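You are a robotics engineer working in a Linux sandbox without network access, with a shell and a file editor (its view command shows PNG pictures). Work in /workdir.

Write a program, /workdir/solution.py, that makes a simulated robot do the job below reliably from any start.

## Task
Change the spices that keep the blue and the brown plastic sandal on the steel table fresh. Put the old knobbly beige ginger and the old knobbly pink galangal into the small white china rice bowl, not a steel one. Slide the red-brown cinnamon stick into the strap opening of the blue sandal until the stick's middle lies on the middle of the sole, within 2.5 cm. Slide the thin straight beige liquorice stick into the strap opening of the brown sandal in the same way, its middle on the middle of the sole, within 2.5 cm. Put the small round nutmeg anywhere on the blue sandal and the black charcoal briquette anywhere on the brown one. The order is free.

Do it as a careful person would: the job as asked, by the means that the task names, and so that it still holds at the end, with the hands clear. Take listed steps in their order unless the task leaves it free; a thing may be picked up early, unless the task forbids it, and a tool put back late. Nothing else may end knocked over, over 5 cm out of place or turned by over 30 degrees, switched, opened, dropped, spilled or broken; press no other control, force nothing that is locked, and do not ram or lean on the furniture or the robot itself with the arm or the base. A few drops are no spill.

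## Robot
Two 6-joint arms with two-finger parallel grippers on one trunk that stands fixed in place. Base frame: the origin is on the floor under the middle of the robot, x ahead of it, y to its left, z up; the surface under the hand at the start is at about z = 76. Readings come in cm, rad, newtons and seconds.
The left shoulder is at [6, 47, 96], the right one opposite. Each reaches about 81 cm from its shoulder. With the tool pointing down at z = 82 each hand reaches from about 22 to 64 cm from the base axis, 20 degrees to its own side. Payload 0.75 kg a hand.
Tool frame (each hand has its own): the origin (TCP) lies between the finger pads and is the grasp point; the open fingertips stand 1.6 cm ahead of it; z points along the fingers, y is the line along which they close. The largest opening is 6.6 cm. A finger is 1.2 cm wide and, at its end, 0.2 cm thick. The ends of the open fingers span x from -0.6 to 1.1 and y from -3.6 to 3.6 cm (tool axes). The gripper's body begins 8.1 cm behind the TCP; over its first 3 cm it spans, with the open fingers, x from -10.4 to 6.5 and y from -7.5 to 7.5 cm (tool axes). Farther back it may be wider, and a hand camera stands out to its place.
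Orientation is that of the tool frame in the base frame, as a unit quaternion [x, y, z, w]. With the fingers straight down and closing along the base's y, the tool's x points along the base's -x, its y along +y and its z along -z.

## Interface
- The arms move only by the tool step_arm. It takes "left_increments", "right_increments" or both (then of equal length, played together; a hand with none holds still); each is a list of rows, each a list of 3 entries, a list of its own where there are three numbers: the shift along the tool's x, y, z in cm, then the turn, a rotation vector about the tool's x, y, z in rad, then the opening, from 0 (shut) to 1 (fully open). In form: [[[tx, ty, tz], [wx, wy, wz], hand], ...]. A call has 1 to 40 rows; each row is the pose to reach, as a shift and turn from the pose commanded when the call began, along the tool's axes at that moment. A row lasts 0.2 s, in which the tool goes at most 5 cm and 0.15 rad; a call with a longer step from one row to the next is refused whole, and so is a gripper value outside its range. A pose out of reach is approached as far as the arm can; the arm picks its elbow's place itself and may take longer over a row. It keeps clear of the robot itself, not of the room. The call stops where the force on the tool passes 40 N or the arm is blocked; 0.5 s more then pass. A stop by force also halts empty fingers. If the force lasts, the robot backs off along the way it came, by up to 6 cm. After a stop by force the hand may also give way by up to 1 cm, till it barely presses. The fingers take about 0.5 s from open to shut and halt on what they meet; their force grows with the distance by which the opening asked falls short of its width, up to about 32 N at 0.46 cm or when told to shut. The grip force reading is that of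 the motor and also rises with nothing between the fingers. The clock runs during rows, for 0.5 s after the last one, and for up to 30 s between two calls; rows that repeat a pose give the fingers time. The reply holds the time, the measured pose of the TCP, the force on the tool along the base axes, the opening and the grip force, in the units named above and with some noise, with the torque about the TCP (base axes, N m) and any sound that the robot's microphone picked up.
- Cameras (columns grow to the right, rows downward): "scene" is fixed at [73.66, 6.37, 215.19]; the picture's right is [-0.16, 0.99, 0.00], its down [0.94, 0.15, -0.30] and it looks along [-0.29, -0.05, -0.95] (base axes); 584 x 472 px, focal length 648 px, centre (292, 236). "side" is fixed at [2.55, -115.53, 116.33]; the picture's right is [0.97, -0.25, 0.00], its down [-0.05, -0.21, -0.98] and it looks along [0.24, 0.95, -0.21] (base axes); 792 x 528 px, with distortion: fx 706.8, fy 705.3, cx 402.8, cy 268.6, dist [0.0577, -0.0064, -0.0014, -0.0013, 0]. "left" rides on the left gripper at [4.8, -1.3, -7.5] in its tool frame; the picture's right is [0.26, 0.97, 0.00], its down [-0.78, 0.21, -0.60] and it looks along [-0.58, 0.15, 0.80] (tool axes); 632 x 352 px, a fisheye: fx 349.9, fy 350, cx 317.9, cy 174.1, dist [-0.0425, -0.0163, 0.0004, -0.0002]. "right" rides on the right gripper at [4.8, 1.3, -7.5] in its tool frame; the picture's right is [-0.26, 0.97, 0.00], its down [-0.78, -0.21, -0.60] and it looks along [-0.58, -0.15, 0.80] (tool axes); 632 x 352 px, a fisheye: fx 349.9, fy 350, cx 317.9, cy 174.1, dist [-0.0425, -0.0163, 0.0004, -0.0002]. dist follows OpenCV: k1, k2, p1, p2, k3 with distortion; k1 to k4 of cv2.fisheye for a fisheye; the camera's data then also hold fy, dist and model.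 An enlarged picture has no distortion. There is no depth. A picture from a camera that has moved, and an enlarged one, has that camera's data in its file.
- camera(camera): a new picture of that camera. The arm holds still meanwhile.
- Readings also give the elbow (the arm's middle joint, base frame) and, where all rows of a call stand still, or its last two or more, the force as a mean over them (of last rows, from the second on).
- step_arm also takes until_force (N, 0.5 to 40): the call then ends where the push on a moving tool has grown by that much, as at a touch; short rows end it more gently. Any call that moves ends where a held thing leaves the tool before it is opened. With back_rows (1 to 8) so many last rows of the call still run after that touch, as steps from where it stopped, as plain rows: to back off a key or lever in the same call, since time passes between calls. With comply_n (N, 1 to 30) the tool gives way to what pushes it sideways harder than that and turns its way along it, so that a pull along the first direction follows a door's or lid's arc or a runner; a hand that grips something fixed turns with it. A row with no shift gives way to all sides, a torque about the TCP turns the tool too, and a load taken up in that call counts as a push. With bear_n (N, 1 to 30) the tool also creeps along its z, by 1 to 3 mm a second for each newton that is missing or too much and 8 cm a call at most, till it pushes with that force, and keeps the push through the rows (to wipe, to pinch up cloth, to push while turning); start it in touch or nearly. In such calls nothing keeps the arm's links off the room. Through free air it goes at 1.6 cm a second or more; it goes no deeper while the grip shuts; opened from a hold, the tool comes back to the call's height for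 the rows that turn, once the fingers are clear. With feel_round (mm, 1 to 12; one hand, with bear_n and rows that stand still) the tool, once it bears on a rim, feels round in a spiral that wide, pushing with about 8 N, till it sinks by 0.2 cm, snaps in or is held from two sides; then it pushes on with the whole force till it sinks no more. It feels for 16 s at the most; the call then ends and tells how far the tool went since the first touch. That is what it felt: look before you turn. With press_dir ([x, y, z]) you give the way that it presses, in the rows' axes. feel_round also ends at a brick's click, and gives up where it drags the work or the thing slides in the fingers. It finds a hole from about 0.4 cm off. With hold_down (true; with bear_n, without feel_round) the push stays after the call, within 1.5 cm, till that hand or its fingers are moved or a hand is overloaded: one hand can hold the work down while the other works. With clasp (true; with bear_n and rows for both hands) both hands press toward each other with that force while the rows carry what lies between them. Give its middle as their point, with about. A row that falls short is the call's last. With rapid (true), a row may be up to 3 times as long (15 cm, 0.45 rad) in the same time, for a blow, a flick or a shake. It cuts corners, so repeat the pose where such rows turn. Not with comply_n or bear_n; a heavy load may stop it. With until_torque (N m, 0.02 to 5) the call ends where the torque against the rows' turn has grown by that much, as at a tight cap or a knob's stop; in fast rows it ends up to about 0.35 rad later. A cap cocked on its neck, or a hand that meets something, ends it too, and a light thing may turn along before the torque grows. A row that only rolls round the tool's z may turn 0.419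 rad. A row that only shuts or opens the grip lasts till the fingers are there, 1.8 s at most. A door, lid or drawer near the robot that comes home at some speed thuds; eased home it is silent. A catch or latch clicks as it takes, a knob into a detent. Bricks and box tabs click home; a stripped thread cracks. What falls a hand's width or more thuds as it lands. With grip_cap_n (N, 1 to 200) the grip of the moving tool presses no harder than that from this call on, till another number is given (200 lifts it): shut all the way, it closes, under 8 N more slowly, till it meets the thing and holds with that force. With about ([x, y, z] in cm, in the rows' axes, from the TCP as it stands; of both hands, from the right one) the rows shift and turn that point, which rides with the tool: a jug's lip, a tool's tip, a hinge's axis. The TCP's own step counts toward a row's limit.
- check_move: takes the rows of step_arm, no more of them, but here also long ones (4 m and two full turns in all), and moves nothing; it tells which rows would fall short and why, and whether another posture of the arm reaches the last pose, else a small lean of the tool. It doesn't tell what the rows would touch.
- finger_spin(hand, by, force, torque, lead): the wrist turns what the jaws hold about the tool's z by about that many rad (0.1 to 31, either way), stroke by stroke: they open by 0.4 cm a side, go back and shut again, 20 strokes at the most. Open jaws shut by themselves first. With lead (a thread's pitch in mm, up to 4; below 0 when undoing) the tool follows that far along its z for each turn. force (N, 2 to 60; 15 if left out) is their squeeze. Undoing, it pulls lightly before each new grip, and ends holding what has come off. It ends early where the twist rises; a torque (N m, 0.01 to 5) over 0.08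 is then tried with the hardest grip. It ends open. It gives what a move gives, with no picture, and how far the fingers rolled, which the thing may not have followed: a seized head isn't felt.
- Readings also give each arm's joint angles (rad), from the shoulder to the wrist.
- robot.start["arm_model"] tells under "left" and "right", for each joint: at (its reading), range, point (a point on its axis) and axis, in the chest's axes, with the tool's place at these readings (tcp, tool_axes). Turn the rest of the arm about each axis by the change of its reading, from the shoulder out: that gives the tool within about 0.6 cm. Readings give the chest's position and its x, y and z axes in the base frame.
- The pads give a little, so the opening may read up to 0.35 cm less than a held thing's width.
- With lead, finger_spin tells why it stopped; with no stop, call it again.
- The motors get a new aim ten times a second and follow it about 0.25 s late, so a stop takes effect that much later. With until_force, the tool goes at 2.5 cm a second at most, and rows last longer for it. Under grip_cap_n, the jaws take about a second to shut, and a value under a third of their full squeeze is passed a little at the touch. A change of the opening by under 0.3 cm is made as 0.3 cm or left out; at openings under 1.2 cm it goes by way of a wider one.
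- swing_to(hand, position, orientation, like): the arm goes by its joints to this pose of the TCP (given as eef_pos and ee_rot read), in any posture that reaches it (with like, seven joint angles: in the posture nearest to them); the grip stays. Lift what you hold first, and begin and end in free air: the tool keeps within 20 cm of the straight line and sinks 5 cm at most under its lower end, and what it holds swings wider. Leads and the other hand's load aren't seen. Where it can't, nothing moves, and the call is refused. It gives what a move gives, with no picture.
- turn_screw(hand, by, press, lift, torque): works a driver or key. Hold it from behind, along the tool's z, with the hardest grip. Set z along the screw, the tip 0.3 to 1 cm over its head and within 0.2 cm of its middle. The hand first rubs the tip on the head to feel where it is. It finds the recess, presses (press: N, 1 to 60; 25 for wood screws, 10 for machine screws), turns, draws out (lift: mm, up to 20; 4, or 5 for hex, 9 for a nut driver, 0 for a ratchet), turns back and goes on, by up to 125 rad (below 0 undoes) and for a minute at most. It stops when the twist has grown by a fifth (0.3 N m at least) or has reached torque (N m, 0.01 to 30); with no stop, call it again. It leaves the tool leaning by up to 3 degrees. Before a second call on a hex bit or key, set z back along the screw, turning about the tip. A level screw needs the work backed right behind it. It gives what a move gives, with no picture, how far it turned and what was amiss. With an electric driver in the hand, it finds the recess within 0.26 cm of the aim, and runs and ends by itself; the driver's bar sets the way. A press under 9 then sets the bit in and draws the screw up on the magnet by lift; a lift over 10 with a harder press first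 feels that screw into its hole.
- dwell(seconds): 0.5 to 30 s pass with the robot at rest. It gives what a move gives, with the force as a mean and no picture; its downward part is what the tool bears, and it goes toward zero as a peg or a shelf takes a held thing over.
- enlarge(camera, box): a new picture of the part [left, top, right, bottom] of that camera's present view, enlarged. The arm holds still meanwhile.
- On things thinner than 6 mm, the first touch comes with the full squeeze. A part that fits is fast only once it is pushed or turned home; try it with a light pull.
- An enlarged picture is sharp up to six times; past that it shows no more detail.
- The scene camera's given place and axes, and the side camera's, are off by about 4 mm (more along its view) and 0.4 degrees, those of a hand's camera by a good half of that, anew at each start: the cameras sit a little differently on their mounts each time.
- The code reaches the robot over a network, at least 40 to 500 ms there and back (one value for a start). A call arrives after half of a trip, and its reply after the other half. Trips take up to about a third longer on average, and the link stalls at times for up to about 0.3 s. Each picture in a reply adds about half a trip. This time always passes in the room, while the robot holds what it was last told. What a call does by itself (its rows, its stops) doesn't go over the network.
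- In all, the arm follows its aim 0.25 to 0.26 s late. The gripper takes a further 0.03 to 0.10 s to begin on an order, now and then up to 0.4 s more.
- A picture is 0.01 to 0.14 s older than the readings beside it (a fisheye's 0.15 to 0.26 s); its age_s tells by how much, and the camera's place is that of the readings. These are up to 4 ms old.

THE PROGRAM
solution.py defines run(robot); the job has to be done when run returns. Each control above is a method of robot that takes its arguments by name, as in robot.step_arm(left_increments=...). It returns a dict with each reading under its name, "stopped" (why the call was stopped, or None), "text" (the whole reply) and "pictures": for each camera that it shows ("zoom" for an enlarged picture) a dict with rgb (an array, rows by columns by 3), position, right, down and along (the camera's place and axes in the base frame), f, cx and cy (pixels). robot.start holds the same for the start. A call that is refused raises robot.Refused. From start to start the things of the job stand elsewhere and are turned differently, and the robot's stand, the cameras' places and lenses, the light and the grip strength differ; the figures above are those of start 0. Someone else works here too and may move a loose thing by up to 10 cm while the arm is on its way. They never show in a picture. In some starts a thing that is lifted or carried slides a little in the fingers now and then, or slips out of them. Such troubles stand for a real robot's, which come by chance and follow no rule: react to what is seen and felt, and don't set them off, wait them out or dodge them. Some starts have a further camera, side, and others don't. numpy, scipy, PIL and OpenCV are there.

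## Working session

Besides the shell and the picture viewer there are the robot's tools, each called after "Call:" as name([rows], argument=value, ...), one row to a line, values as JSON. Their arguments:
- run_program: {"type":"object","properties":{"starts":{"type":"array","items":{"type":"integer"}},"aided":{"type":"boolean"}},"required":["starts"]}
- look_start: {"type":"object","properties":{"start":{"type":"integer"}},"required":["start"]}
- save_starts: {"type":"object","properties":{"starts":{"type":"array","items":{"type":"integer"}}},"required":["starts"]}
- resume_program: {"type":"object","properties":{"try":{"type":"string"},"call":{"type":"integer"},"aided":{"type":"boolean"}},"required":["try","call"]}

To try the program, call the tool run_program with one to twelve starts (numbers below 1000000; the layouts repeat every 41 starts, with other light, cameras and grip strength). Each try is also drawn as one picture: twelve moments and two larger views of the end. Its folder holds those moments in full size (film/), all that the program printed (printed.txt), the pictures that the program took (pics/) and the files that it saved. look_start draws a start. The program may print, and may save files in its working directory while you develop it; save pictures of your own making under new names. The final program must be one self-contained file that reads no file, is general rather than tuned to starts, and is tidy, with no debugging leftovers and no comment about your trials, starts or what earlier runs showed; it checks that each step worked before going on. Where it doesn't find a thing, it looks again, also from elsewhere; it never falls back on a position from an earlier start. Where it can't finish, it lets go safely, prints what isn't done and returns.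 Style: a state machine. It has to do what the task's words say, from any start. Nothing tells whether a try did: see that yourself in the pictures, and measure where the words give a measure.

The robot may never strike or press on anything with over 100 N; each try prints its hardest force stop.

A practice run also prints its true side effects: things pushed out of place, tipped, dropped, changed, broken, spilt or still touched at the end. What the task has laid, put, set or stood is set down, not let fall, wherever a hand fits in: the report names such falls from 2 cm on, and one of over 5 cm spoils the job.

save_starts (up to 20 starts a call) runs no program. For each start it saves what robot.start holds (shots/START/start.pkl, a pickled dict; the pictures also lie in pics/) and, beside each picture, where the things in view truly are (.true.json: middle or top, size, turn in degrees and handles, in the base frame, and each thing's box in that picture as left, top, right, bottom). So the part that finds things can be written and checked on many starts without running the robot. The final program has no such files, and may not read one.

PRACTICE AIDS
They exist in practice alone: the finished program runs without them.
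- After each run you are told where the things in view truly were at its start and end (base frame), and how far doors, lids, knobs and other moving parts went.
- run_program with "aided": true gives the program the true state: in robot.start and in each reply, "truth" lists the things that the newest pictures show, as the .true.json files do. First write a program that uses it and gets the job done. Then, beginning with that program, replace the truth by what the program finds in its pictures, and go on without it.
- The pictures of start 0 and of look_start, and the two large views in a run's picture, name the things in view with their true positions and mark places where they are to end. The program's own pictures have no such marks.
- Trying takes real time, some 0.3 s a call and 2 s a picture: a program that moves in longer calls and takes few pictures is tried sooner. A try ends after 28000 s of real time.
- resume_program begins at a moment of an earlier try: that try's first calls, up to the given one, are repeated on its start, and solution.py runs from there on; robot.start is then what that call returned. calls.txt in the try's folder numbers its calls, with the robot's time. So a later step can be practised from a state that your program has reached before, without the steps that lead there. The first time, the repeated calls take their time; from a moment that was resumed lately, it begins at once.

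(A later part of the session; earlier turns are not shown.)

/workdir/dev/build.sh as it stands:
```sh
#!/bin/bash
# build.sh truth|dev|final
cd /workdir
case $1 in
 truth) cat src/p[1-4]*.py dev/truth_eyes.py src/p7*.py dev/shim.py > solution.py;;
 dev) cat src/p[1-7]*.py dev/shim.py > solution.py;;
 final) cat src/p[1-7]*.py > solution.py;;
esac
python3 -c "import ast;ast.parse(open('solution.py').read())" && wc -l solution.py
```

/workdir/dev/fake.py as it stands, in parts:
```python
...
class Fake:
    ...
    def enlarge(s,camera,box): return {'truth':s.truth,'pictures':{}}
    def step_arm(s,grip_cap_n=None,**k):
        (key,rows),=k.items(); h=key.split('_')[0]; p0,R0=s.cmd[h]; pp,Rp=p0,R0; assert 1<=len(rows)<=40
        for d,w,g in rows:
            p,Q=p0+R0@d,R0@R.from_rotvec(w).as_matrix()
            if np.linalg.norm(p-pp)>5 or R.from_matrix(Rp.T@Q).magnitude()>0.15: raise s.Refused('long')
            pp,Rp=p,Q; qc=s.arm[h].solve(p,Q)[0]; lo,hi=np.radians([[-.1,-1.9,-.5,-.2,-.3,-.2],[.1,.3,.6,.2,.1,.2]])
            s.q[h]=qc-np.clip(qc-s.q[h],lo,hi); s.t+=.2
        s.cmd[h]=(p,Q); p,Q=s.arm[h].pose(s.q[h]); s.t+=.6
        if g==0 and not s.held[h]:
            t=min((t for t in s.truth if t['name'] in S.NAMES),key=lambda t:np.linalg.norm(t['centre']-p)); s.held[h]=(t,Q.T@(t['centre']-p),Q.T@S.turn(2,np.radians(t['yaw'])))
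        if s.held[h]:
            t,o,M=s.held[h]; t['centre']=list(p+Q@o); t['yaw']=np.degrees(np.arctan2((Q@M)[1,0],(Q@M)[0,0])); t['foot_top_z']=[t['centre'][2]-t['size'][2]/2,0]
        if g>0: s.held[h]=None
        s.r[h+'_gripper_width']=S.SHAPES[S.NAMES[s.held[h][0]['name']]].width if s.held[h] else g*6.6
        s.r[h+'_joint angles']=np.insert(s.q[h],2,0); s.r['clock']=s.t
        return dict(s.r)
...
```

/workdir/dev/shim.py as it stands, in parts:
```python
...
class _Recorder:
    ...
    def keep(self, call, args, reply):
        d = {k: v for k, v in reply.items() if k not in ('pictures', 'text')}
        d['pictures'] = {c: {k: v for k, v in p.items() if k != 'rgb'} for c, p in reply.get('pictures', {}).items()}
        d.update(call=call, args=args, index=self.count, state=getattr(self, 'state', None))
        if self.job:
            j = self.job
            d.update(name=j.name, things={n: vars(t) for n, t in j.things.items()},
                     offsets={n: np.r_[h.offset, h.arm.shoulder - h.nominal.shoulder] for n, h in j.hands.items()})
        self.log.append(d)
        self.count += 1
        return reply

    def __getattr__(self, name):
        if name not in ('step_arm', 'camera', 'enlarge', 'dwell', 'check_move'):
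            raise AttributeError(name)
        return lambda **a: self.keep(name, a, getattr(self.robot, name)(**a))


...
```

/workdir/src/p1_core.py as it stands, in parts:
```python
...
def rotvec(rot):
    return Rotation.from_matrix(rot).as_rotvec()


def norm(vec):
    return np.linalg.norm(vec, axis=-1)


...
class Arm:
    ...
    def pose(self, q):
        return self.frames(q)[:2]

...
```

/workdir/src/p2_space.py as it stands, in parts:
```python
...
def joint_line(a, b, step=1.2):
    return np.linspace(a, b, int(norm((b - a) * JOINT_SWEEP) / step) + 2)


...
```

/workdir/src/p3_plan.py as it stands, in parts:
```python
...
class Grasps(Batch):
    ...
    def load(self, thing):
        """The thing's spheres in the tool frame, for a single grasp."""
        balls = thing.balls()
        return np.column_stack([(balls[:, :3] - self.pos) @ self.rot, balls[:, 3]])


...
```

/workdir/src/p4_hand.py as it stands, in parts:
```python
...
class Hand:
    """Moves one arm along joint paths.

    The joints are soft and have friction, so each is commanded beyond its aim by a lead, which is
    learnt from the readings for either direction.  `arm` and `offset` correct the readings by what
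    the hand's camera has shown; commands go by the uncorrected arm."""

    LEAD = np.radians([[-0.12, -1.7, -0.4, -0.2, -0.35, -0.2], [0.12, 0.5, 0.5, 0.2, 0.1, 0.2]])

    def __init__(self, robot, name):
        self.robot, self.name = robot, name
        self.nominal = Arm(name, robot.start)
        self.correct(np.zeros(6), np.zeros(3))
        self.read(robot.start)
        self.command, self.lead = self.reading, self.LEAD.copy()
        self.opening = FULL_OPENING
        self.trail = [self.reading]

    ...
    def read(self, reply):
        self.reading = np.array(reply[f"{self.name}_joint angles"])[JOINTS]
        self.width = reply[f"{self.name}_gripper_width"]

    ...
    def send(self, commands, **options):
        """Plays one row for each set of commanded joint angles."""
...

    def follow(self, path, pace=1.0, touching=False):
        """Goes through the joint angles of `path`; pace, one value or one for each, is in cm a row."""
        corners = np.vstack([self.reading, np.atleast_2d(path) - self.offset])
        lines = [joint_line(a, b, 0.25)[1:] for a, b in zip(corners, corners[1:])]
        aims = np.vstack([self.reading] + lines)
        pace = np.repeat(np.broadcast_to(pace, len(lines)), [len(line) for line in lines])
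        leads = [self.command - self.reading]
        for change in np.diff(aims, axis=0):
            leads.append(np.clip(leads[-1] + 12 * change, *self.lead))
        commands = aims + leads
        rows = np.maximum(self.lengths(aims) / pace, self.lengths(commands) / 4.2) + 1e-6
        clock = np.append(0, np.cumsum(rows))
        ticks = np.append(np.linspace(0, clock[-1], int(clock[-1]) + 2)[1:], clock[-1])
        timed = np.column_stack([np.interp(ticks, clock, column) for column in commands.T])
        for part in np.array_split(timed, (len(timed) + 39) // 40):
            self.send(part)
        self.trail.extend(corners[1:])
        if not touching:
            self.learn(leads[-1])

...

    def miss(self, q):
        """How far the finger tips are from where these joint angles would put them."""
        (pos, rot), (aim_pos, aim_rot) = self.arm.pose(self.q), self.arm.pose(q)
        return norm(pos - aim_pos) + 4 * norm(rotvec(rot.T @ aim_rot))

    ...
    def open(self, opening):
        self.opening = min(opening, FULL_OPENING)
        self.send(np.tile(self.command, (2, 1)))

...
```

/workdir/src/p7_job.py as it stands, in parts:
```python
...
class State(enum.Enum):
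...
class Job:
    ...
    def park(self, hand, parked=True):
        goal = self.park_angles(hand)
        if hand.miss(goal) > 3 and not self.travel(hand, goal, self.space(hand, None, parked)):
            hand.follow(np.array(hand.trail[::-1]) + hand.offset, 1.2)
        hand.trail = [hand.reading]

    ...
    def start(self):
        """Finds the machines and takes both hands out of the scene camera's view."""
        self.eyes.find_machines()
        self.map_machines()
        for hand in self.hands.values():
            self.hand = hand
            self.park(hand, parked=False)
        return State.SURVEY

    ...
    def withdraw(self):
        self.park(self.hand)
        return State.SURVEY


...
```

Call:
run_program(starts=[0,1,2,3], aided=true)

```text
start 0: the program ran to its end; ended at 373 s after 197 calls; force stops 0; side effects: none; picture: runs/005_start0/film.png
truly, at the start (base frame, cm): ginger piece middle [52.1, -12.2, 78.8], turned 163.0 degrees; green-flowered rice bowl middle [34.5, 23.1, 78.8], turned 46.0 degrees; galangal piece middle [44.0, 3.7, 78.9], turned -180.0 degrees; cinnamon piece middle [34.4, -23.7, 76.5], turned -180.0 degrees; plastic sandal middle [59.0, -14.4, 79.0], turned -17.0 degrees; liquorice piece middle [30.7, 4.8, 76.5], turned -180.0 degrees; plastic sandal middle [51.2, 4.0, 79.0], turned 0.0 degrees; nutmeg middle [27.5, -2.4, 76.9], turned -127.0 degrees; charcoal briquette middle [51.2, 17.1, 80.5], turned 88.0 degrees; sugar cane press wheel middle [61.4, 20.1, 103.4], turned to 0.0 degrees (shut 0.0, open 360.0); sugar cane press upper roller middle [61.4, 33.0, 105.5], turned to 0.0 degrees (shut 0.0, open 360.0); sugar cane press lower roller middle [61.4, 33.0, 96.8], turned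 to -0.0 degrees (shut 0.0, open 360.0); ice shaver spiked plate middle [58.4, -39.0, 106.5], turned to 0.0 degrees (shut 0.0, open 360.0); glass mug middle [51.6, 33.0, 82.2], turned -180.0 degrees; ice shaver clamp middle [58.4, -39.0, 119.4], slid to 0.0 (shut 0.0, open 8.5); green-flowered soup bowl middle [56.9, -39.0, 81.1], turned 90.0 degrees
truly, at the end (base frame, cm): ginger piece middle [33.7, 23.4, 79.9], turned 95.0 degrees; green-flowered rice bowl middle [34.5, 23.1, 78.8], turned 46.0 degrees; galangal piece middle [34.2, 23.6, 77.7], turned 19.0 degrees; cinnamon piece middle [58.9, -14.6, 78.3], turned -16.0 degrees; plastic sandal middle [58.9, -14.0, 79.0], turned -17.0 degrees; liquorice piece middle [50.8, 4.1, 78.3], turned 0.0 degrees; plastic sandal middle [51.2, 4.0, 79.0], turned 0.0 degrees; nutmeg middle [50.7, -11.5, 78.7], turned -66.0 degrees; charcoal briquette middle [42.6, 5.1, 82.3], turned 29.0 degrees; ice shaver spiked plate middle [58.4, -39.0, 106.5], turned to 0.0 degrees (shut 0.0, open 360.0); glass mug middle [51.6, 33.0, 82.2], turned -180.0 degrees; ice shaver wheel middle [58.4, -52.4, 116.0], turned to 0.0 degrees (shut 0.0, open 360.0); sugar cane press upper roller middle [61.4, 33.0, 105.5], turned to 0.0 degrees (shut 0.0, open 360.0); ice shaver clamp middle [58.4, -39.0, 119.4], slid to 0.0 (shut 0.0, open 8.5); sugar cane press lower roller middle [61.4, 33.0, 96.8], turned to -0.0 degrees (shut 0.0, open 360.0); green-flowered soup bowl middle [56.9, -39.0, 81.1], turned 90.0 degrees
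truly, parts that move: sugar cane press wheel turns from 0 (shut) to 360 (open) degrees: 0 at the start, 0 to 0 on the way, 0 at the end; sugar cane press upper roller turns from 0 (shut) to 360 (open) degrees: 0 at the start, 0 to 0 on the way, 0 at the end; sugar cane press lower roller turns from 0 (shut) to 360 (open) degrees: -0 at the start, -0 to -0 on the way, -0 at the end; ice shaver spiked plate turns from 0 (shut) to 360 (open) degrees: 0 at the start, 0 to 0 on the way, 0 at the end; ice shaver clamp slides from 0 (shut) to 85 (open) mm: 0 at the start, 0 to 0 on the way, 0 at the end; ice shaver wheel turns from 0 (shut) to 360 (open) degrees: 0 at the start, 0 to 0 on the way, 0 at the end
all six things are in place

start 1: the program ran to its end; ended at 347 s after 169 calls; force stops 0; side effects: none; picture: runs/005_start1/film.png
truly, at the start (base frame, cm): ginger piece middle [38.7, -2.8, 78.8], turned -180.0 degrees; green-flowered rice bowl middle [42.2, 27.7, 78.8], turned 0.0 degrees; galangal piece middle [44.0, 13.7, 78.9], turned -180.0 degrees; cinnamon piece middle [37.6, -13.4, 76.5], turned -180.0 degrees; plastic sandal middle [46.0, -2.8, 79.0], turned 0.0 degrees; liquorice piece middle [36.4, 6.2, 76.5], turned -180.0 degrees; plastic sandal middle [51.2, 14.0, 79.0], turned 0.0 degrees; nutmeg middle [30.1, -18.9, 76.9], turned 79.0 degrees; charcoal briquette middle [53.9, 23.7, 80.5], turned 117.0 degrees; sugar cane press wheel middle [61.4, 30.1, 103.4], turned to 0.0 degrees (shut 0.0, open 360.0); sugar cane press upper roller middle [61.4, 43.0, 105.5], turned to 0.0 degrees (shut 0.0, open 360.0); sugar cane press lower roller middle [61.4, 43.0, 96.8], turned to -0.0 degrees (shut 0.0, open 360.0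); ice shaver spiked plate middle [58.4, -29.0, 106.5], turned to 0.0 degrees (shut 0.0, open 360.0); glass mug middle [51.6, 43.0, 82.2], turned -180.0 degrees; ice shaver clamp middle [58.4, -29.0, 119.4], slid to 0.0 (shut 0.0, open 8.5); green-flowered soup bowl middle [56.9, -29.0, 81.1], turned 90.0 degrees
truly, at the end (base frame, cm): ginger piece middle [41.2, 27.1, 79.7], turned -87.0 degrees; green-flowered rice bowl middle [42.2, 27.7, 78.8], turned 0.0 degrees; galangal piece middle [42.5, 27.9, 77.8], turned -124.0 degrees; cinnamon piece middle [46.3, -3.0, 78.3], turned 2.0 degrees; plastic sandal middle [46.0, -2.8, 79.0], turned 0.0 degrees; liquorice piece middle [51.3, 14.1, 78.3], turned -179.0 degrees; plastic sandal middle [51.2, 14.0, 79.0], turned 0.0 degrees; nutmeg middle [38.1, -3.2, 78.7], turned 1.0 degrees; charcoal briquette middle [42.9, 14.4, 82.3], turned 61.0 degrees; glass mug middle [51.6, 43.0, 82.2], turned -180.0 degrees; ice shaver wheel middle [58.4, -42.4, 116.0], turned to 0.0 degrees (shut 0.0, open 360.0); ice shaver spiked plate middle [58.4, -29.0, 106.5], turned to 0.0 degrees (shut 0.0, open 360.0); sugar cane press upper roller middle [61.4, 43.0, 105.5], turned to 0.0 degrees (shut 0.0, open 360.0); sugar cane press lower roller middle [61.4, 43.0, 96.8], turned to -0.0 degrees (shut 0.0, open 360.0); coconut half middle [49.4, -57.0, 78.5], turned 90.0 degrees; sugar cane press wheel middle [61.4, 30.1, 103.4], turned to 0.0 degrees (shut 0.0, open 360.0)
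truly, parts that move: sugar cane press wheel turns from 0 (shut) to 360 (open) degrees: 0 at the start, 0 to 0 on the way, 0 at the end; sugar cane press upper roller turns from 0 (shut) to 360 (open) degrees: 0 at the start, 0 to 0 on the way, 0 at the end; sugar cane press lower roller turns from 0 (shut) to 360 (open) degrees: -0 at the start, -0 to -0 on the way, -0 at the end; ice shaver spiked plate turns from 0 (shut) to 360 (open) degrees: 0 at the start, 0 to 0 on the way, 0 at the end; ice shaver clamp slides from 0 (shut) to 85 (open) mm: 0 at the start, 0 to 0 on the way, 0 at the end; ice shaver wheel turns from 0 (shut) to 360 (open) degrees: 0 at the start, 0 to 0 on the way, 0 at the end
all six things are in place

start 2: the program ran to its end; ended at 339 s after 160 calls; force stops 0; side effects: none; picture: runs/005_start2/film.png
truly, at the start (base frame, cm): ginger piece middle [45.2, -4.6, 78.8], turned 179.0 degrees; green-flowered rice bowl middle [37.8, 28.2, 78.8], turned 119.0 degrees; galangal piece middle [54.3, 13.3, 78.9], turned -171.0 degrees; cinnamon piece middle [42.6, -13.0, 76.5], turned -180.0 degrees; plastic sandal middle [52.4, -4.8, 79.0], turned -1.0 degrees; liquorice piece middle [30.4, -4.1, 76.5], turned 180.0 degrees; plastic sandal middle [61.4, 14.7, 79.0], turned 9.0 degrees; nutmeg middle [30.2, 8.6, 76.9], turned -33.0 degrees; charcoal briquette middle [43.7, 13.4, 80.5], turned 96.0 degrees; sugar cane press wheel middle [61.4, 30.0, 103.4], turned to 0.0 degrees (shut 0.0, open 360.0); ice shaver spiked plate middle [58.4, -29.0, 106.5], turned to 0.0 degrees (shut 0.0, open 360.0); sugar cane press upper roller middle [61.4, 43.0, 105.5], turned to 0.0 degrees (shut 0.0, open 360.0); sugar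 cane press lower roller middle [61.4, 43.0, 96.8], turned to -0.0 degrees (shut 0.0, open 360.0); glass mug middle [51.6, 43.0, 82.2], turned -180.0 degrees; green-flowered soup bowl middle [56.9, -29.0, 81.1], turned 90.0 degrees; ice shaver clamp middle [58.4, -29.0, 119.4], slid to 0.0 (shut 0.0, open 8.5)
truly, at the end (base frame, cm): ginger piece middle [38.6, 27.0, 79.3], turned -154.0 degrees; green-flowered rice bowl middle [37.8, 28.2, 78.8], turned 119.0 degrees; galangal piece middle [37.8, 28.5, 77.6], turned 50.0 degrees; cinnamon piece middle [52.3, -4.0, 78.3], turned -176.0 degrees; plastic sandal middle [52.0, -4.5, 79.0], turned -1.0 degrees; liquorice piece middle [61.6, 14.1, 78.3], turned -161.0 degrees; plastic sandal middle [61.4, 14.8, 79.0], turned 9.0 degrees; nutmeg middle [43.5, -5.0, 78.7], turned 154.0 degrees; charcoal briquette middle [53.6, 13.3, 82.3], turned 0.0 degrees; glass mug middle [51.6, 43.0, 82.2], turned -180.0 degrees; ice shaver wheel middle [58.4, -42.4, 116.0], turned to 0.0 degrees (shut 0.0, open 360.0); sugar cane press upper roller middle [61.4, 43.0, 105.5], turned to 0.0 degrees (shut 0.0, open 360.0); ice shaver spiked plate middle [58.4, -29.0, 106.5], turned to 0.0 degrees (shut 0.0, open 360.0); sugar cane press lower roller middle [61.4, 43.0, 96.8], turned to -0.0 degrees (shut 0.0, open 360.0); coconut half middle [49.4, -57.0, 78.5], turned 90.0 degrees; sugar cane press wheel middle [61.4, 30.0, 103.4], turned to 0.0 degrees (shut 0.0, open 360.0)
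truly, parts that move: sugar cane press wheel turns from 0 (shut) to 360 (open) degrees: 0 at the start, 0 to 0 on the way, 0 at the end; ice shaver spiked plate turns from 0 (shut) to 360 (open) degrees: 0 at the start, 0 to 0 on the way, 0 at the end; sugar cane press upper roller turns from 0 (shut) to 360 (open) degrees: 0 at the start, 0 to 0 on the way, 0 at the end; sugar cane press lower roller turns from 0 (shut) to 360 (open) degrees: -0 at the start, -0 to -0 on the way, -0 at the end; ice shaver clamp slides from 0 (shut) to 85 (open) mm: 0 at the start, 0 to 0 on the way, 0 at the end; ice shaver wheel turns from 0 (shut) to 360 (open) degrees: 0 at the start, 0 to 0 on the way, 0 at the end
all six things are in place

start 3: the program ran to its end; ended at 539 s after 252 calls; force stops 3, the hardest at 40 N; side effects: none; picture: runs/005_start3/film.png
truly, at the start (base frame, cm): ginger piece middle [49.0, -13.0, 78.8], turned -180.0 degrees; green-flowered rice bowl middle [41.4, 23.6, 78.8], turned 55.0 degrees; galangal piece middle [54.3, 3.0, 78.9], turned -1.0 degrees; cinnamon piece middle [46.9, -22.4, 76.5], turned -180.0 degrees; plastic sandal middle [56.3, -13.0, 79.0], turned 0.0 degrees; liquorice piece middle [37.4, -4.9, 76.5], turned -180.0 degrees; plastic sandal middle [47.0, 2.8, 79.0], turned 179.0 degrees; nutmeg middle [34.7, -25.4, 76.9], turned 37.0 degrees; charcoal briquette middle [57.8, 15.2, 80.5], turned -154.0 degrees; ice shaver spiked plate middle [63.4, -39.0, 106.5], turned to 0.0 degrees (shut 0.0, open 360.0); ice shaver clamp middle [63.4, -39.0, 119.4], slid to 0.0 (shut 0.0, open 8.5); sugar cane press wheel middle [66.4, 20.1, 103.4], turned to 0.0 degrees (shut 0.0, open 360.0)
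truly, at the end (base frame, cm): ginger piece middle [43.0, 23.8, 79.3], turned -107.0 degrees; green-flowered rice bowl middle [41.4, 23.6, 78.8], turned 55.0 degrees; galangal piece middle [41.0, 23.7, 77.7], turned 56.0 degrees; cinnamon piece middle [56.1, -13.7, 78.3], turned 176.0 degrees; plastic sandal middle [56.2, -13.5, 79.0], turned 1.0 degrees; liquorice piece middle [47.7, 2.9, 78.3], turned -3.0 degrees; plastic sandal middle [47.1, 3.2, 79.0], turned -180.0 degrees; nutmeg middle [47.8, -13.6, 78.7], turned 7.0 degrees; charcoal briquette middle [55.4, 3.5, 82.3], turned 170.0 degrees; ice shaver spiked plate middle [63.4, -39.0, 106.5], turned to 0.0 degrees (shut 0.0, open 360.0); glass mug middle [56.6, 33.0, 82.2], turned -180.0 degrees; sugar cane press upper roller middle [66.4, 33.0, 105.5], turned to 0.0 degrees (shut 0.0, open 360.0); sugar cane press lower roller middle [66.4, 33.0, 96.8], turned to -0.0 degrees (shut 0.0, open 360.0)
truly, parts that move: ice shaver spiked plate turns from 0 (shut) to 360 (open) degrees: 0 at the start, 0 to 0 on the way, 0 at the end; ice shaver clamp slides from 0 (shut) to 85 (open) mm: 0 at the start, 0 to 0 on the way, 0 at the end; sugar cane press wheel turns from 0 (shut) to 360 (open) degrees: 0 at the start, 0 to 0 on the way, 0 at the end; sugar cane press upper roller turns from 0 (shut) to 360 (open) degrees: 0 at the start, 0 to 0 on the way, 0 at the end; sugar cane press lower roller turns from 0 (shut) to 360 (open) degrees: -0 at the start, -0 to -0 on the way, -0 at the end; ice shaver wheel turns from 0 (shut) to 360 (open) degrees: 0 at the start, 0 to 0 on the way, 0 at the end
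carry interrupted: stopped in row 2 (right hand): the force on the tool passed its limit at 40 N (the readings are from after the stop); the commanded pose is now the measured one
grasp interrupted: stopped in row 2 (left hand): the force on the tool passed its limit at 40 N (the readings are from after the stop); the commanded pose is now the measured one
grasp interrupted: stopped in row 2 (left hand): the force on the tool passed its limit at 40 N (the readings are from after the stop); the commanded pose is now the measured one
all six things are in place
```

```bash
cd /workdir && cat > dev/lg.py <<'E'
import sys,pickle,numpy as np
np.set_printoptions(precision=2,suppress=True,linewidth=200)
L=pickle.load(open(sys.argv[1]+'/log.pkl','rb'))
for d in L[int(sys.argv[2]):int(sys.argv[3])+1]:
    if d['call']=='step_arm':
        k=[k for k in d['args'] if k.endswith('increments')][0]; h=k.split('_')[0]; rows=d['args'][k]
        print(d['index'],d['state'],h[0],len(rows),'last',np.round(rows[-1][0],1),'pos',np.array(d[h+'_eef_pos']),'F',np.round(d[h+'_ft_force'],0),'w',d[h+'_gripper_width'],d[h+'_gripper_force'],'q',np.round(d[h+'_joint angles'],2)[[0,1,3,4,5,6]],(d['stopped'] or '')[:60])
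    else: print(d['index'],d['state'],d['call'],d['args'])
E
grep -v "SURVEY->\|WITHDRAW->\|APPROACH->AIM\|AIM->GRASP\|CHECK_GOAL->" runs/005_start3/states.txt; echo; grep -v "SURVEY->\|WITHDRAW->\|APPROACH->AIM\|AIM->GRASP\|CHECK_GOAL->" runs/005_start0/states.txt
```

```text
2 t7 cpu0.1 START->SURVEY None r [ 24.  -43.  103.4] w6.60
17 t36 cpu0.3 CALIBRATE->CHOOSE None r [ 23.7 -43.1 103. ] w6.60
17 t36 cpu0.1 CHOOSE->APPROACH galangal l [ 23.4  43.  103.2] w6.60 cost 2.8 stop False
28 t64 cpu0.0 GRASP->CARRY galangal l [52.5  3.5 85. ] w2.98
30 t70 cpu0.1 CARRY->CHECK_GOAL galangal l [40.7 23.3 87.3] w2.98
38 t83 cpu0.0 PLACE->WITHDRAW galangal l [40.9 23.2 87.1] w4.48
45 t96 cpu2.3 CHOOSE->APPROACH ginger r [ 23.7 -43.1 103. ] w6.60 cost 5.4 stop True
56 t128 cpu0.0 GRASP->CARRY ginger r [ 46.3 -13.1  84.4] w2.89
58 t134 cpu0.0 CARRY->CHECK_GOAL ginger r [35.  11.6 84.1] w2.89
66 t148 cpu0.0 PLACE->WITHDRAW ginger r [35.  11.4 84.3] w4.39
73 t160 cpu0.1 CHOOSE->APPROACH ginger l [ 23.9  43.4 103. ] w4.48 cost 1.0 stop False
83 t189 cpu0.0 GRASP->CARRY ginger l [35.7 12.8 84.3] w2.24
84 t194 cpu0.0 CARRY->CHECK_GOAL ginger l [40.3 22.6 88.7] w2.23
92 t206 cpu0.0 PLACE->WITHDRAW ginger l [40.7 22.5 88.7] w4.43
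98 t215 cpu0.6 CHOOSE->APPROACH liquorice r [ 23.8 -42.8 103.5] w4.39 cost 4.4 stop False
107 t241 cpu0.0 GRASP->CARRY liquorice r [35.4 -5.  82.6] w1.20
112 t257 cpu0.1 CARRY->None liquorice r [52.8  2.  84. ] w1.20
113 t259 cpu0.0 RECOVER->WITHDRAW liquorice r [52.8  2.  84. ] w3.00
120 t269 cpu0.3 CHOOSE->APPROACH liquorice l [ 23.9  43.1 103.2] w4.43 cost 3.8 stop False
128 t290 cpu0.0 GRASP->None liquorice l [54.1  5.7 79.8] w4.03
129 t292 cpu0.0 RECOVER->WITHDRAW liquorice l [54.2  5.7 79.9] w5.53
135 t300 cpu0.3 CHOOSE->APPROACH liquorice l [ 23.4  43.5 102.6] w5.53 cost 3.8 stop False
144 t322 cpu0.0 GRASP->None liquorice l [54.3  5.6 80.1] w4.06
145 t323 cpu0.0 RECOVER->WITHDRAW liquorice l [54.2  5.7 80.1] w5.54
151 t330 cpu0.3 CHOOSE->APPROACH liquorice l [ 23.5  43.4 102.8] w5.54 cost 3.8 stop False
162 t360 cpu0.0 GRASP->CARRY liquorice l [53.4  5.6 86.2] w1.18
165 t366 cpu0.1 CARRY->CHECK_GOAL liquorice l [53.6  3.  84.4] w1.18
173 t382 cpu0.0 PLACE->WITHDRAW liquorice l [53.6  3.  84.7] w2.47
179 t389 cpu0.1 CHOOSE->APPROACH cinnamon r [ 23.5 -43.1 103. ] w3.00 cost 0.0 stop False
189 t416 cpu0.0 GRASP->CARRY cinnamon r [ 43.2 -22.7  82.5] w1.39
191 t422 cpu0.0 CARRY->CHECK_GOAL cinnamon r [ 49.2 -12.5  84.5] w1.39
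200 t438 cpu0.0 PLACE->WITHDRAW cinnamon r [ 49.3 -12.4  84.6] w2.89
206 t442 cpu0.1 CHOOSE->APPROACH nutmeg r [ 23.9 -43.1 103.5] w2.89 cost 0.0 stop False
213 t466 cpu0.0 GRASP->CARRY nutmeg r [ 34.5 -25.5  83. ] w1.84
214 t470 cpu0.0 CARRY->CHECK_GOAL nutmeg r [ 48.4 -13.1  85.7] w1.84
220 t480 cpu0.0 PLACE->WITHDRAW nutmeg r [ 47.9 -13.5  84.6] w3.54
226 t484 cpu0.0 CHOOSE->APPROACH charcoal l [ 24.   42.9 103.6] w2.47 cost 1.5 stop False
238 t514 cpu0.0 GRASP->CARRY charcoal l [55.  13.2 86.5] w3.56
239 t518 cpu0.0 CARRY->CHECK_GOAL charcoal l [51.8  2.9 89.6] w3.56
246 t529 cpu0.0 PLACE->WITHDRAW charcoal l [52.1  3.1 90.3] w4.96
252 t536 cpu0.0 CHOOSE->FINISHED charcoal l [ 23.6  43.  103. ] w4.96

2 t6 cpu0.1 START->SURVEY None r [ 23.8 -43.2 103.3] w6.60
17 t30 cpu0.4 CALIBRATE->CHOOSE None r [ 23.9 -43.  103.4] w6.60
17 t30 cpu0.2 CHOOSE->APPROACH galangal l [ 23.7  42.9 102.9] w6.60 cost 1.9 stop False
23 t45 cpu0.0 GRASP->CARRY galangal l [43.2  3.8 84. ] w2.58
26 t55 cpu0.1 CARRY->CHECK_GOAL galangal l [33.9 22.8 87.4] w2.49
32 t63 cpu0.0 PLACE->WITHDRAW galangal l [33.9 22.9 87.1] w4.49
39 t73 cpu1.3 CHOOSE->APPROACH ginger r [ 23.9 -43.  103.4] w6.60 cost 4.3 stop True
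51 t99 cpu0.0 GRASP->CARRY ginger r [ 51.7 -12.2  84.8] w2.25
54 t110 cpu0.0 CARRY->CHECK_GOAL ginger r [35.2 -4.6 84.5] w2.25
60 t119 cpu0.0 PLACE->WITHDRAW ginger r [35.1 -4.6 84.3] w4.44
66 t124 cpu0.1 CHOOSE->APPROACH ginger l [ 23.7  43.1 103. ] w4.49 cost 0.3 stop False
77 t148 cpu0.0 GRASP->CARRY ginger l [33.9 -5.  83.4] w2.25
79 t156 cpu0.0 CARRY->CHECK_GOAL ginger l [34.7 21.8 88.4] w2.25
87 t166 cpu0.0 PLACE->WITHDRAW ginger l [34.3 21.8 88.7] w4.35
93 t173 cpu0.0 CHOOSE->APPROACH liquorice l [ 23.8  43.2 103. ] w4.35 cost 0.1 stop False
106 t200 cpu0.0 GRASP->CARRY liquorice l [33.6  4.9 83.4] w1.30
109 t212 cpu0.0 CARRY->CHECK_GOAL liquorice l [45.   4.  84.5] w1.30
118 t225 cpu0.1 PLACE->WITHDRAW liquorice l [45.   4.  84.4] w2.50
124 t231 cpu0.0 CHOOSE->APPROACH cinnamon r [ 23.7 -43.  103.5] w4.44 cost 0.1 stop False
135 t258 cpu0.0 GRASP->CARRY cinnamon r [ 37.7 -23.8  83.5] w1.39
137 t270 cpu0.1 CARRY->CHECK_GOAL cinnamon r [ 52.3 -12.4  84.4] w1.39
143 t280 cpu0.0 PLACE->WITHDRAW cinnamon r [ 52.  -12.4  83.8] w2.89
149 t285 cpu0.2 CHOOSE->APPROACH nutmeg r [ 23.6 -43.  103.3] w2.89 cost 0.0 stop False
155 t302 cpu0.0 GRASP->CARRY nutmeg r [27.4 -2.7 82.1] w1.77
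157 t308 cpu0.1 CARRY->CHECK_GOAL nutmeg r [ 50.5 -11.3  85.4] w1.77
163 t316 cpu0.0 PLACE->WITHDRAW nutmeg r [ 50.7 -11.4  85. ] w3.46
169 t324 cpu0.0 CHOOSE->APPROACH charcoal l [ 23.8  43.2 103. ] w2.50 cost 1.4 stop False
182 t349 cpu0.0 GRASP->CARRY charcoal l [48.6 13.4 87.2] w3.69
184 t354 cpu0.0 CARRY->CHECK_GOAL charcoal l [38.8  4.2 89.2] w3.69
190 t362 cpu0.0 PLACE->WITHDRAW charcoal l [39.   3.7 89.6] w4.99
197 t372 cpu0.0 CHOOSE->FINISHED charcoal l [ 23.8  43.  103.3] w4.99
```

View /workdir/runs/005_start3/film.png

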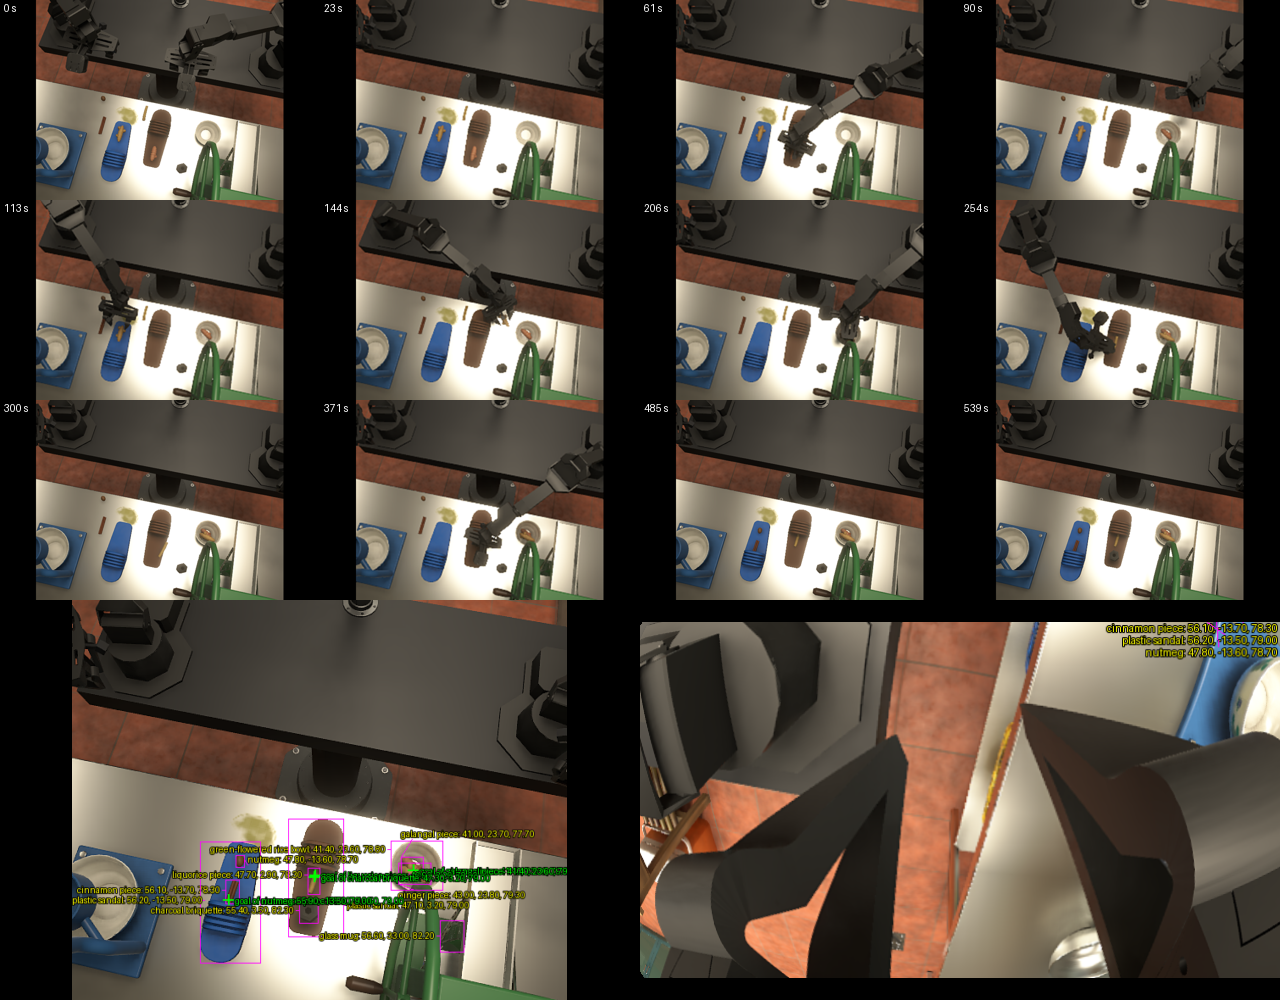

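```bash
cd /workdir && python3 dev/lg.py runs/005_start3 99 113; python3 dev/lg.py runs/005_start3 121 129;  python3 dev/lg.py runs/005_start3 152 173; python3 - <<'E'
import pickle
L=pickle.load(open('/workdir/runs/005_start3/log.pkl','rb'))
print([t for t in L[120]['truth']+L[119]['truth']+L[118]['truth']+L[116]['truth'] if 'liq' in t['name']][:1])
E
```

```text
99 APPROACH r 18 last [27.  28.4 21.7] pos [35.63 -4.77 83.37] F [3. 5. 6.] w 3.98 0.0 q [0.95 0.72 1.23 0.02 1.21 0.94] 
100 AIM camera {'camera': 'right'}
101 GRASP r 8 last [ 0.1 -0.1  5.2] pos [35.3  -5.04 78.3 ] F [4. 4. 5.] w 3.98 0.2 q [0.95 0.79 1.29 0.03 1.09 0.94] 
102 GRASP r 2 last [-0.6  0.6 -0.4] pos [35.6  -4.57 78.17] F [-6. -9.  4.] w 3.98 0.0 q [0.95 0.8  1.28 0.04 1.08 0.93] 
103 GRASP r 2 last [ 0.3 -0.7 -0.5] pos [35.31 -5.28 77.79] F [10. 13. -4.] w 3.98 0.1 q [0.95 0.8  1.29 0.02 1.09 0.95] 
104 GRASP r 2 last [-0.3  0.9 -0.7] pos [35.39 -4.99 78.02] F [-5. -8. -4.] w 3.98 0.2 q [0.95 0.8  1.28 0.03 1.09 0.94] 
105 GRASP r 6 last [ 0.3 -0.5  2.3] pos [35.56 -4.53 77.62] F [ 3.  3. 10.] w 4.01 0.6 q [0.95 0.81 1.28 0.04 1.06 0.93] 
106 GRASP r 4 last [0. 0. 0.] pos [35.67 -4.85 77.59] F [-4. -7. 11.] w 1.22 10.5 q [0.95 0.81 1.28 0.04 1.06 0.93] 
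107 GRASP r 9 last [-0.2  0.2 -7.9] pos [35.38 -4.99 82.66] F [ 2.  2. -8.] w 1.2 9.9 q [0.95 0.73 1.25 0.03 1.2  0.93] 
108 CARRY r 25 last [-7.5  1.9 -8. ] pos [43.1  -2.86 92.63] F [-12. -12.   0.] w 1.2 9.6 q [ 0.78  0.69  1.01  0.29  1.24 -0.93] 
109 CARRY r 24 last [-1.7 -9.9  8.1] pos [52.82  2.26 85.37] F [-28. -23.   1.] w 1.2 9.8 q [ 0.69  1.08  0.61  0.49  1.03 -2.55] 
110 CARRY r 2 last [0.1 0.6 0.6] pos [52.92  2.31 84.93] F [-1. -1.  4.] w 1.2 9.1 q [ 0.69  1.08  0.61  0.49  1.02 -2.56] 
111 CARRY r 2 last [-0.1  0.5  0.1] pos [52.66  1.98 84.13] F [-30. -22.   2.] w 1.2 9.6 q [ 0.69  1.09  0.61  0.49  1.04 -2.54] 
112 CARRY r 2 last [ 0.4 -1.8 -2. ] pos [52.7   2.02 83.97] F [-21. -16.  -2.] w 1.2 9.6 q [ 0.69  1.09  0.62  0.49  1.02 -2.55] stopped in row 2 (right hand): the force on the tool passed 
113 RECOVER r 2 last [0. 0. 0.] pos [52.71  2.03 83.99] F [-0. -1.  1.] w 3.0 0.1 q [ 0.69  1.09  0.62  0.49  1.02 -2.55] 
121 APPROACH l 30 last [ 18.3 -43.4  19.6] pos [52.72  5.16 84.83] F [ 6. -5.  5.] w 4.03 0.1 q [ 0.77  1.03  0.61 -0.12  1.3   0.49] 
122 APPROACH l 3 last [-0.6  0.6 -1.1] pos [52.77  6.21 83.09] F [ 28. -27.  -2.] w 4.03 0.1 q [ 0.75  1.01  0.71 -0.11  1.23  0.48] 
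123 APPROACH l 4 last [-1.2  0.  -2.7] pos [53.13  6.18 85.41] F [ 1. -0. -8.] w 4.03 0.0 q [ 0.75  0.98  0.69 -0.12  1.26  0.48] 
124 AIM camera {'camera': 'left'}
125 GRASP l 8 last [ 1.  -0.1  6.9] pos [54.46  5.37 81.99] F [ 7. -7.  6.] w 4.03 0.0 q [ 0.74  1.06  0.65 -0.11  1.18  0.47] 
126 GRASP l 3 last [0.7 0.2 1.5] pos [54.23  5.73 79.91] F [-28.  24.   2.] w 4.03 0.2 q [ 0.74  1.12  0.6  -0.11  1.21  0.48] 
127 GRASP l 2 last [-0.9 -0.2 -1.9] pos [54.22  5.69 79.77] F [ 17. -16.  -5.] w 4.03 0.0 q [ 0.74  1.12  0.61 -0.12  1.2   0.48] 
128 GRASP l 2 last [-0.1 -0.  -0.4] pos [54.17  5.68 79.77] F [-2.  3. -0.] w 4.03 0.1 q [ 0.74  1.1   0.64 -0.11  1.18  0.48] stopped in row 2 (left hand): the force on the tool passed i
129 RECOVER l 2 last [0. 0. 0.] pos [54.2   5.72 79.78] F [ 7. -6.  0.] w 5.53 0.0 q [ 0.74  1.1   0.64 -0.11  1.18  0.48] 
152 APPROACH l 30 last [ 18.4 -44.1  16.3] pos [52.37  4.96 86.27] F [ 5. -6.  6.] w 4.04 0.1 q [ 0.78  0.96  0.71 -0.13  1.24  0.51] 
153 APPROACH l 3 last [-0.2  1.2  0.9] pos [53.2   6.26 85.06] F [-26.  24.  -1.] w 4.04 0.0 q [ 0.74  0.99  0.68 -0.11  1.26  0.47] 
154 APPROACH l 3 last [-0.6 -1.8 -3.6] pos [52.27  4.87 86.12] F [ 22. -22.  -2.] w 4.04 0.1 q [ 0.77  0.98  0.67 -0.11  1.27  0.48] 
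155 APPROACH l 3 last [0.9 2.3 3.9] pos [53.56  6.5  84.97] F [ 7. -7.  5.] w 4.04 0.0 q [ 0.74  0.99  0.69 -0.11  1.24  0.47] 
156 AIM camera {'camera': 'left'}
157 GRASP l 9 last [ 0.5 -0.6  5.2] pos [54.11  5.74 79.98] F [ 6. -6.  4.] w 4.04 0.1 q [ 0.74  1.1   0.65 -0.11  1.18  0.48] 
158 GRASP l 2 last [-0.2 -0.1 -0.2] pos [54.02  5.87 79.78] F [-27.  24.   2.] w 4.04 0.1 q [ 0.74  1.1   0.64 -0.11  1.19  0.48] 
159 GRASP l 2 last [-0.3 -0.1 -0.3] pos [54.26  5.67 80.05] F [-27.  23.   2.] w 4.04 0.0 q [ 0.74  1.11  0.62 -0.11  1.2   0.48] 
160 GRASP l 6 last [0.4 0.1 1.1] pos [54.4   5.55 79.61] F [ 7. -6.  7.] w 4.03 0.0 q [ 0.74  1.12  0.61 -0.12  1.19  0.48] 
161 GRASP l 4 last [0. 0. 0.] pos [54.15  5.16 79.56] F [-12.   8.   5.] w 1.18 9.4 q [ 0.75  1.12  0.62 -0.11  1.18  0.48] 
162 GRASP l 10 last [-1.6 -0.5 -9.7] pos [53.42  5.64 86.26] F [ 27. -25.  -2.] w 1.18 8.9 q [ 0.75  0.98  0.66 -0.12  1.26  0.48] 
163 CARRY l 12 last [ 0.4 -2.3  4.6] pos [53.49  3.12 84.27] F [-23.  21.   1.] w 1.18 9.1 q [0.72 1.   0.72 0.08 1.1  0.65] 
164 CARRY l 3 last [-1.1 -1.2 -2.8] pos [53.74  2.91 84.9 ] F [ 27. -25.  -4.] w 1.18 8.6 q [0.73 0.97 0.75 0.08 1.05 0.65] 
165 CARRY l 3 last [1.1 1.5 2.6] pos [53.66  3.06 84.36] F [-27.  23.  -0.] w 1.18 9.3 q [0.72 1.   0.72 0.08 1.09 0.65] 
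166 CHECK_GOAL camera {'camera': 'left'}
167 PLACE l 15 last [ 3.6 -0.2  1.2] pos [50.14  3.14 79.99] F [ 22. -21.  -7.] w 1.18 8.8 q [0.76 0.91 1.05 0.07 0.83 0.68] 
168 PLACE l 2 last [0.8 0.6 1.5] pos [49.99  3.18 79.98] F [-10.  10.  -0.] w 1.18 8.9 q [0.77 0.91 1.04 0.06 0.84 0.68] 
169 PLACE l 2 last [-0.4 -0.  -0.2] pos [50.13  3.03 80.27] F [-12.  11.   1.] w 1.18 8.5 q [0.77 0.91 1.04 0.07 0.84 0.68] 
170 PLACE l 5 last [0.3 0.5 1.1] pos [50.4   2.92 79.93] F [-18.  18.   4.] w 1.18 9.0 q [0.77 0.92 1.03 0.07 0.82 0.68] 
171 PLACE l 2 last [0. 0. 0.] pos [50.33  2.68 80.05] F [ 2. -4.  1.] w 2.45 0.1 q [0.77 0.92 1.03 0.07 0.82 0.68] 
172 PLACE l 17 last [-5.5 -2.2 -6.5] pos [53.62  2.98 84.61] F [-2.  2. -8.] w 2.47 0.1 q [0.72 0.98 0.73 0.08 1.08 0.64] 
173 PLACE camera {'camera': 'left'}
[{'name': 'liquorice piece', 'centre': [51.8, 6.4, 78.3], 'size': [7.1, 1.5, 0.9], 'yaw': -17.0, 'tilt': 0, 'foot_top_z': [77.8, 78.7]}]
```

```bash
cd /workdir && python3 - <<'E'
import pickle,glob,numpy as np
np.set_printoptions(precision=0,suppress=True,linewidth=200)
for f in sorted(glob.glob('runs/00[45]*/log.pkl')):
    L=pickle.load(open(f,'rb'))
    for h in('left','right'):
        D=np.array([(d[h+'_joint angles'][3]-0.196,np.linalg.norm(d[h+'_ft_force'])) for d in L if h+'_ft_force' in d])
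        e=[0.2,0.35,0.45,0.55,0.65,0.8,1.0,1.3,1.7,2.5]
        print(f[5:16],h[0],[int(D[(D[:,0]>=a)&(D[:,0]<b),1].max(initial=0)) for a,b in zip(e,e[1:])])
E
```

```text
004_start0/ l [0, 30, 31, 27, 23, 22, 23, 19, 12]
004_start0/ r [0, 0, 32, 11, 0, 23, 22, 20, 16]
004_start11 l [0, 36, 36, 34, 31, 29, 23, 20, 17]
004_start11 r [0, 29, 7, 27, 26, 24, 21, 17, 13]
004_start22 l [0, 36, 21, 32, 30, 25, 24, 19, 16]
004_start22 r [0, 12, 9, 31, 28, 28, 23, 21, 13]
005_start0/ l [0, 0, 29, 28, 26, 24, 21, 18, 13]
005_start0/ r [0, 0, 32, 31, 10, 20, 21, 17, 13]
005_start1/ l [0, 0, 0, 0, 26, 24, 20, 20, 13]
005_start1/ r [0, 0, 0, 0, 29, 30, 22, 16, 14]
005_start2/ l [0, 0, 0, 0, 27, 26, 18, 18, 11]
005_start2/ r [0, 0, 34, 0, 26, 0, 22, 20, 12]
005_start3/ l [0, 36, 38, 37, 0, 30, 0, 19, 15]
005_start3/ r [0, 36, 0, 32, 33, 19, 20, 21, 14]
```

```bash
cd /workdir && python3 - <<'E'
p='src/p4_hand.py'; s=open(p).read()
a=s.index('    def follow('); b=s.index('    def miss(')
s=s[:a]+'''    def align(self):
        """Sends the arm to where it already is, so that its commanded pose is known exactly."""
        command = self.reading + self.lead.mean(0)
        pos, rot = self.nominal.pose(command)
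        try:
            self.read(self.robot.swing_to(hand=self.name, position=pos.tolist(), like=np.insert(command, 2, 0).tolist(),
                                          orientation=Rotation.from_matrix(rot).as_quat().tolist()))
            self.command = command
        except self.robot.Refused as refusal:
            print(f"the {self.name} arm keeps its commanded pose: {refusal}")

    def follow(self, path, pace=1.0, touching=False):
        """Goes through the joint angles of `path`; pace, one value or one for each, is in cm a row."""
        corners = np.vstack([self.reading, np.atleast_2d(path) - self.offset])
        aims = self.timed(corners, pace)
        commands, lead = [self.command], self.command - self.reading
        for before, aim in zip(aims, aims[1:]):
            lead = np.clip(lead + 12 * (aim - before), *self.lead)
            for command in self.by_turns(before, aim, aim + lead):
                rows = int(self.lengths(np.array([commands[-1], command]))[0] / 4.2) + 1
                commands.extend(np.linspace(commands[-1], command, rows + 1)[1:])
        commands = np.array(commands[1:] + commands[-1:])
        for part in np.array_split(commands, (len(commands) + 39) // 40):
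            self.send(part)
        self.trail.extend(corners[1:])
        if not touching:
            self.learn(lead, aims[-1] - self.reading)

    def timed(self, corners, pace):
        """The aims of the rows along a joint path."""
        lines = [joint_line(a, b, 0.25)[1:] for a, b in zip(corners, corners[1:])]
        path = np.vstack([corners[0]] + lines)
        pace = np.repeat(np.broadcast_to(pace, len(lines)), [len(line) for line in lines])
        rows = self.lengths(path) / pace
        rows = np.maximum(rows, np.abs(np.diff(path[:, 2])) / 0.025 * (path[1:, 2] < self.STRETCHED))
        clock = np.append(0, np.cumsum(rows + 1e-6))
        ticks = np.linspace(0, clock[-1], int(clock[-1]) + 2)
        return np.column_stack([np.interp(ticks, clock, column) for column in path.T])

    def by_turns(self, before, aim, command):
        """The commands for one step.  Near full stretch the friction of shoulder and elbow, turning against
        each other, reads as a force that stops the arm; there they take turns, the lifting one first."""
        change = aim - before
        if aim[2] > self.STRETCHED or change[1] * change[2] >= 0:
            return [command]
        lifting, lowering = (1, 2) if change[1] < 0 else (2, 1)
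        up, down, slack = command.copy(), command.copy(), self.lead.mean(0)
        up[lowering] = before[lowering] + slack[lowering]
        down[lifting] = aim[lifting] + slack[lifting]
        return [up, up, down, down]

    def lengths(self, q):
        """The length of each step of a joint path: the tool's shift, or its turn at 32 cm a rad."""
        pos, rot = self.nominal.pose(q)
        turned = norm(rotvec(np.swapaxes(rot[:-1], 1, 2) @ rot[1:]))
        return np.max([norm(np.diff(pos, axis=0)), 32 * turned, 25 * np.abs(np.diff(q, axis=0)).max(1)], 0)

    def learn(self, used, shortfall):
        active = np.isclose(self.lead, used, atol=1e-6)
        change = shortfall * active.any(0) * np.where(active, 0.8, 0.3)
        self.lead = np.sort(np.clip(self.lead + change, self.LEAD - 0.03, self.LEAD + 0.03), axis=0)

'''+s[b:]
s=s.replace('''[0.12, 0.5, 0.5, 0.2, 0.1, 0.2]])
''','''[0.12, 0.5, 0.5, 0.2, 0.1, 0.2]])
    STRETCHED = 0.85  # the elbow's reading below which the arm is nearly straight
''')
open(p,'w').write(s)
p='src/p7_job.py'; s=open(p).read()
s=s.replace('''            self.hand = hand
            self.park(hand, parked=False)''','''            self.hand = hand
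            hand.align()
            self.park(hand, parked=False)''')
s=s.replace('''        self.park(self.hand)
        return State.SURVEY''','''        self.park(self.hand)
        self.hand.align()
        return State.SURVEY''')
open(p,'w').write(s)
p='dev/shim.py'; s=open(p).read()
s=s.replace("'check_move')","'check_move', 'swing_to')")
s=s.replace("for n, h in j.hands.items()})","for n, h in j.hands.items()},\n                     before={n: (h.command, h.lead.copy()) for n, h in j.hands.items()})")
open(p,'w').write(s)
p='dev/fake.py'; s=open(p).read()
s=s.replace("    def step_arm(","    def swing_to(s,hand,position,orientation,like):\n        s.cmd[hand]=(np.array(position),R.from_quat(orientation).as_matrix()); return dict(s.r)\n    def step_arm(")
open(p,'w').write(s)
E
dev/build.sh truth; python3 dev/fake.py 3; tail -1 /tmp/fk/states.txt
```

```text
1292 solution.py
all six things are in place
169 t350 cpu0.0 CHOOSE->FINISHED charcoal l [ 24.  43. 103.] w5.00
```

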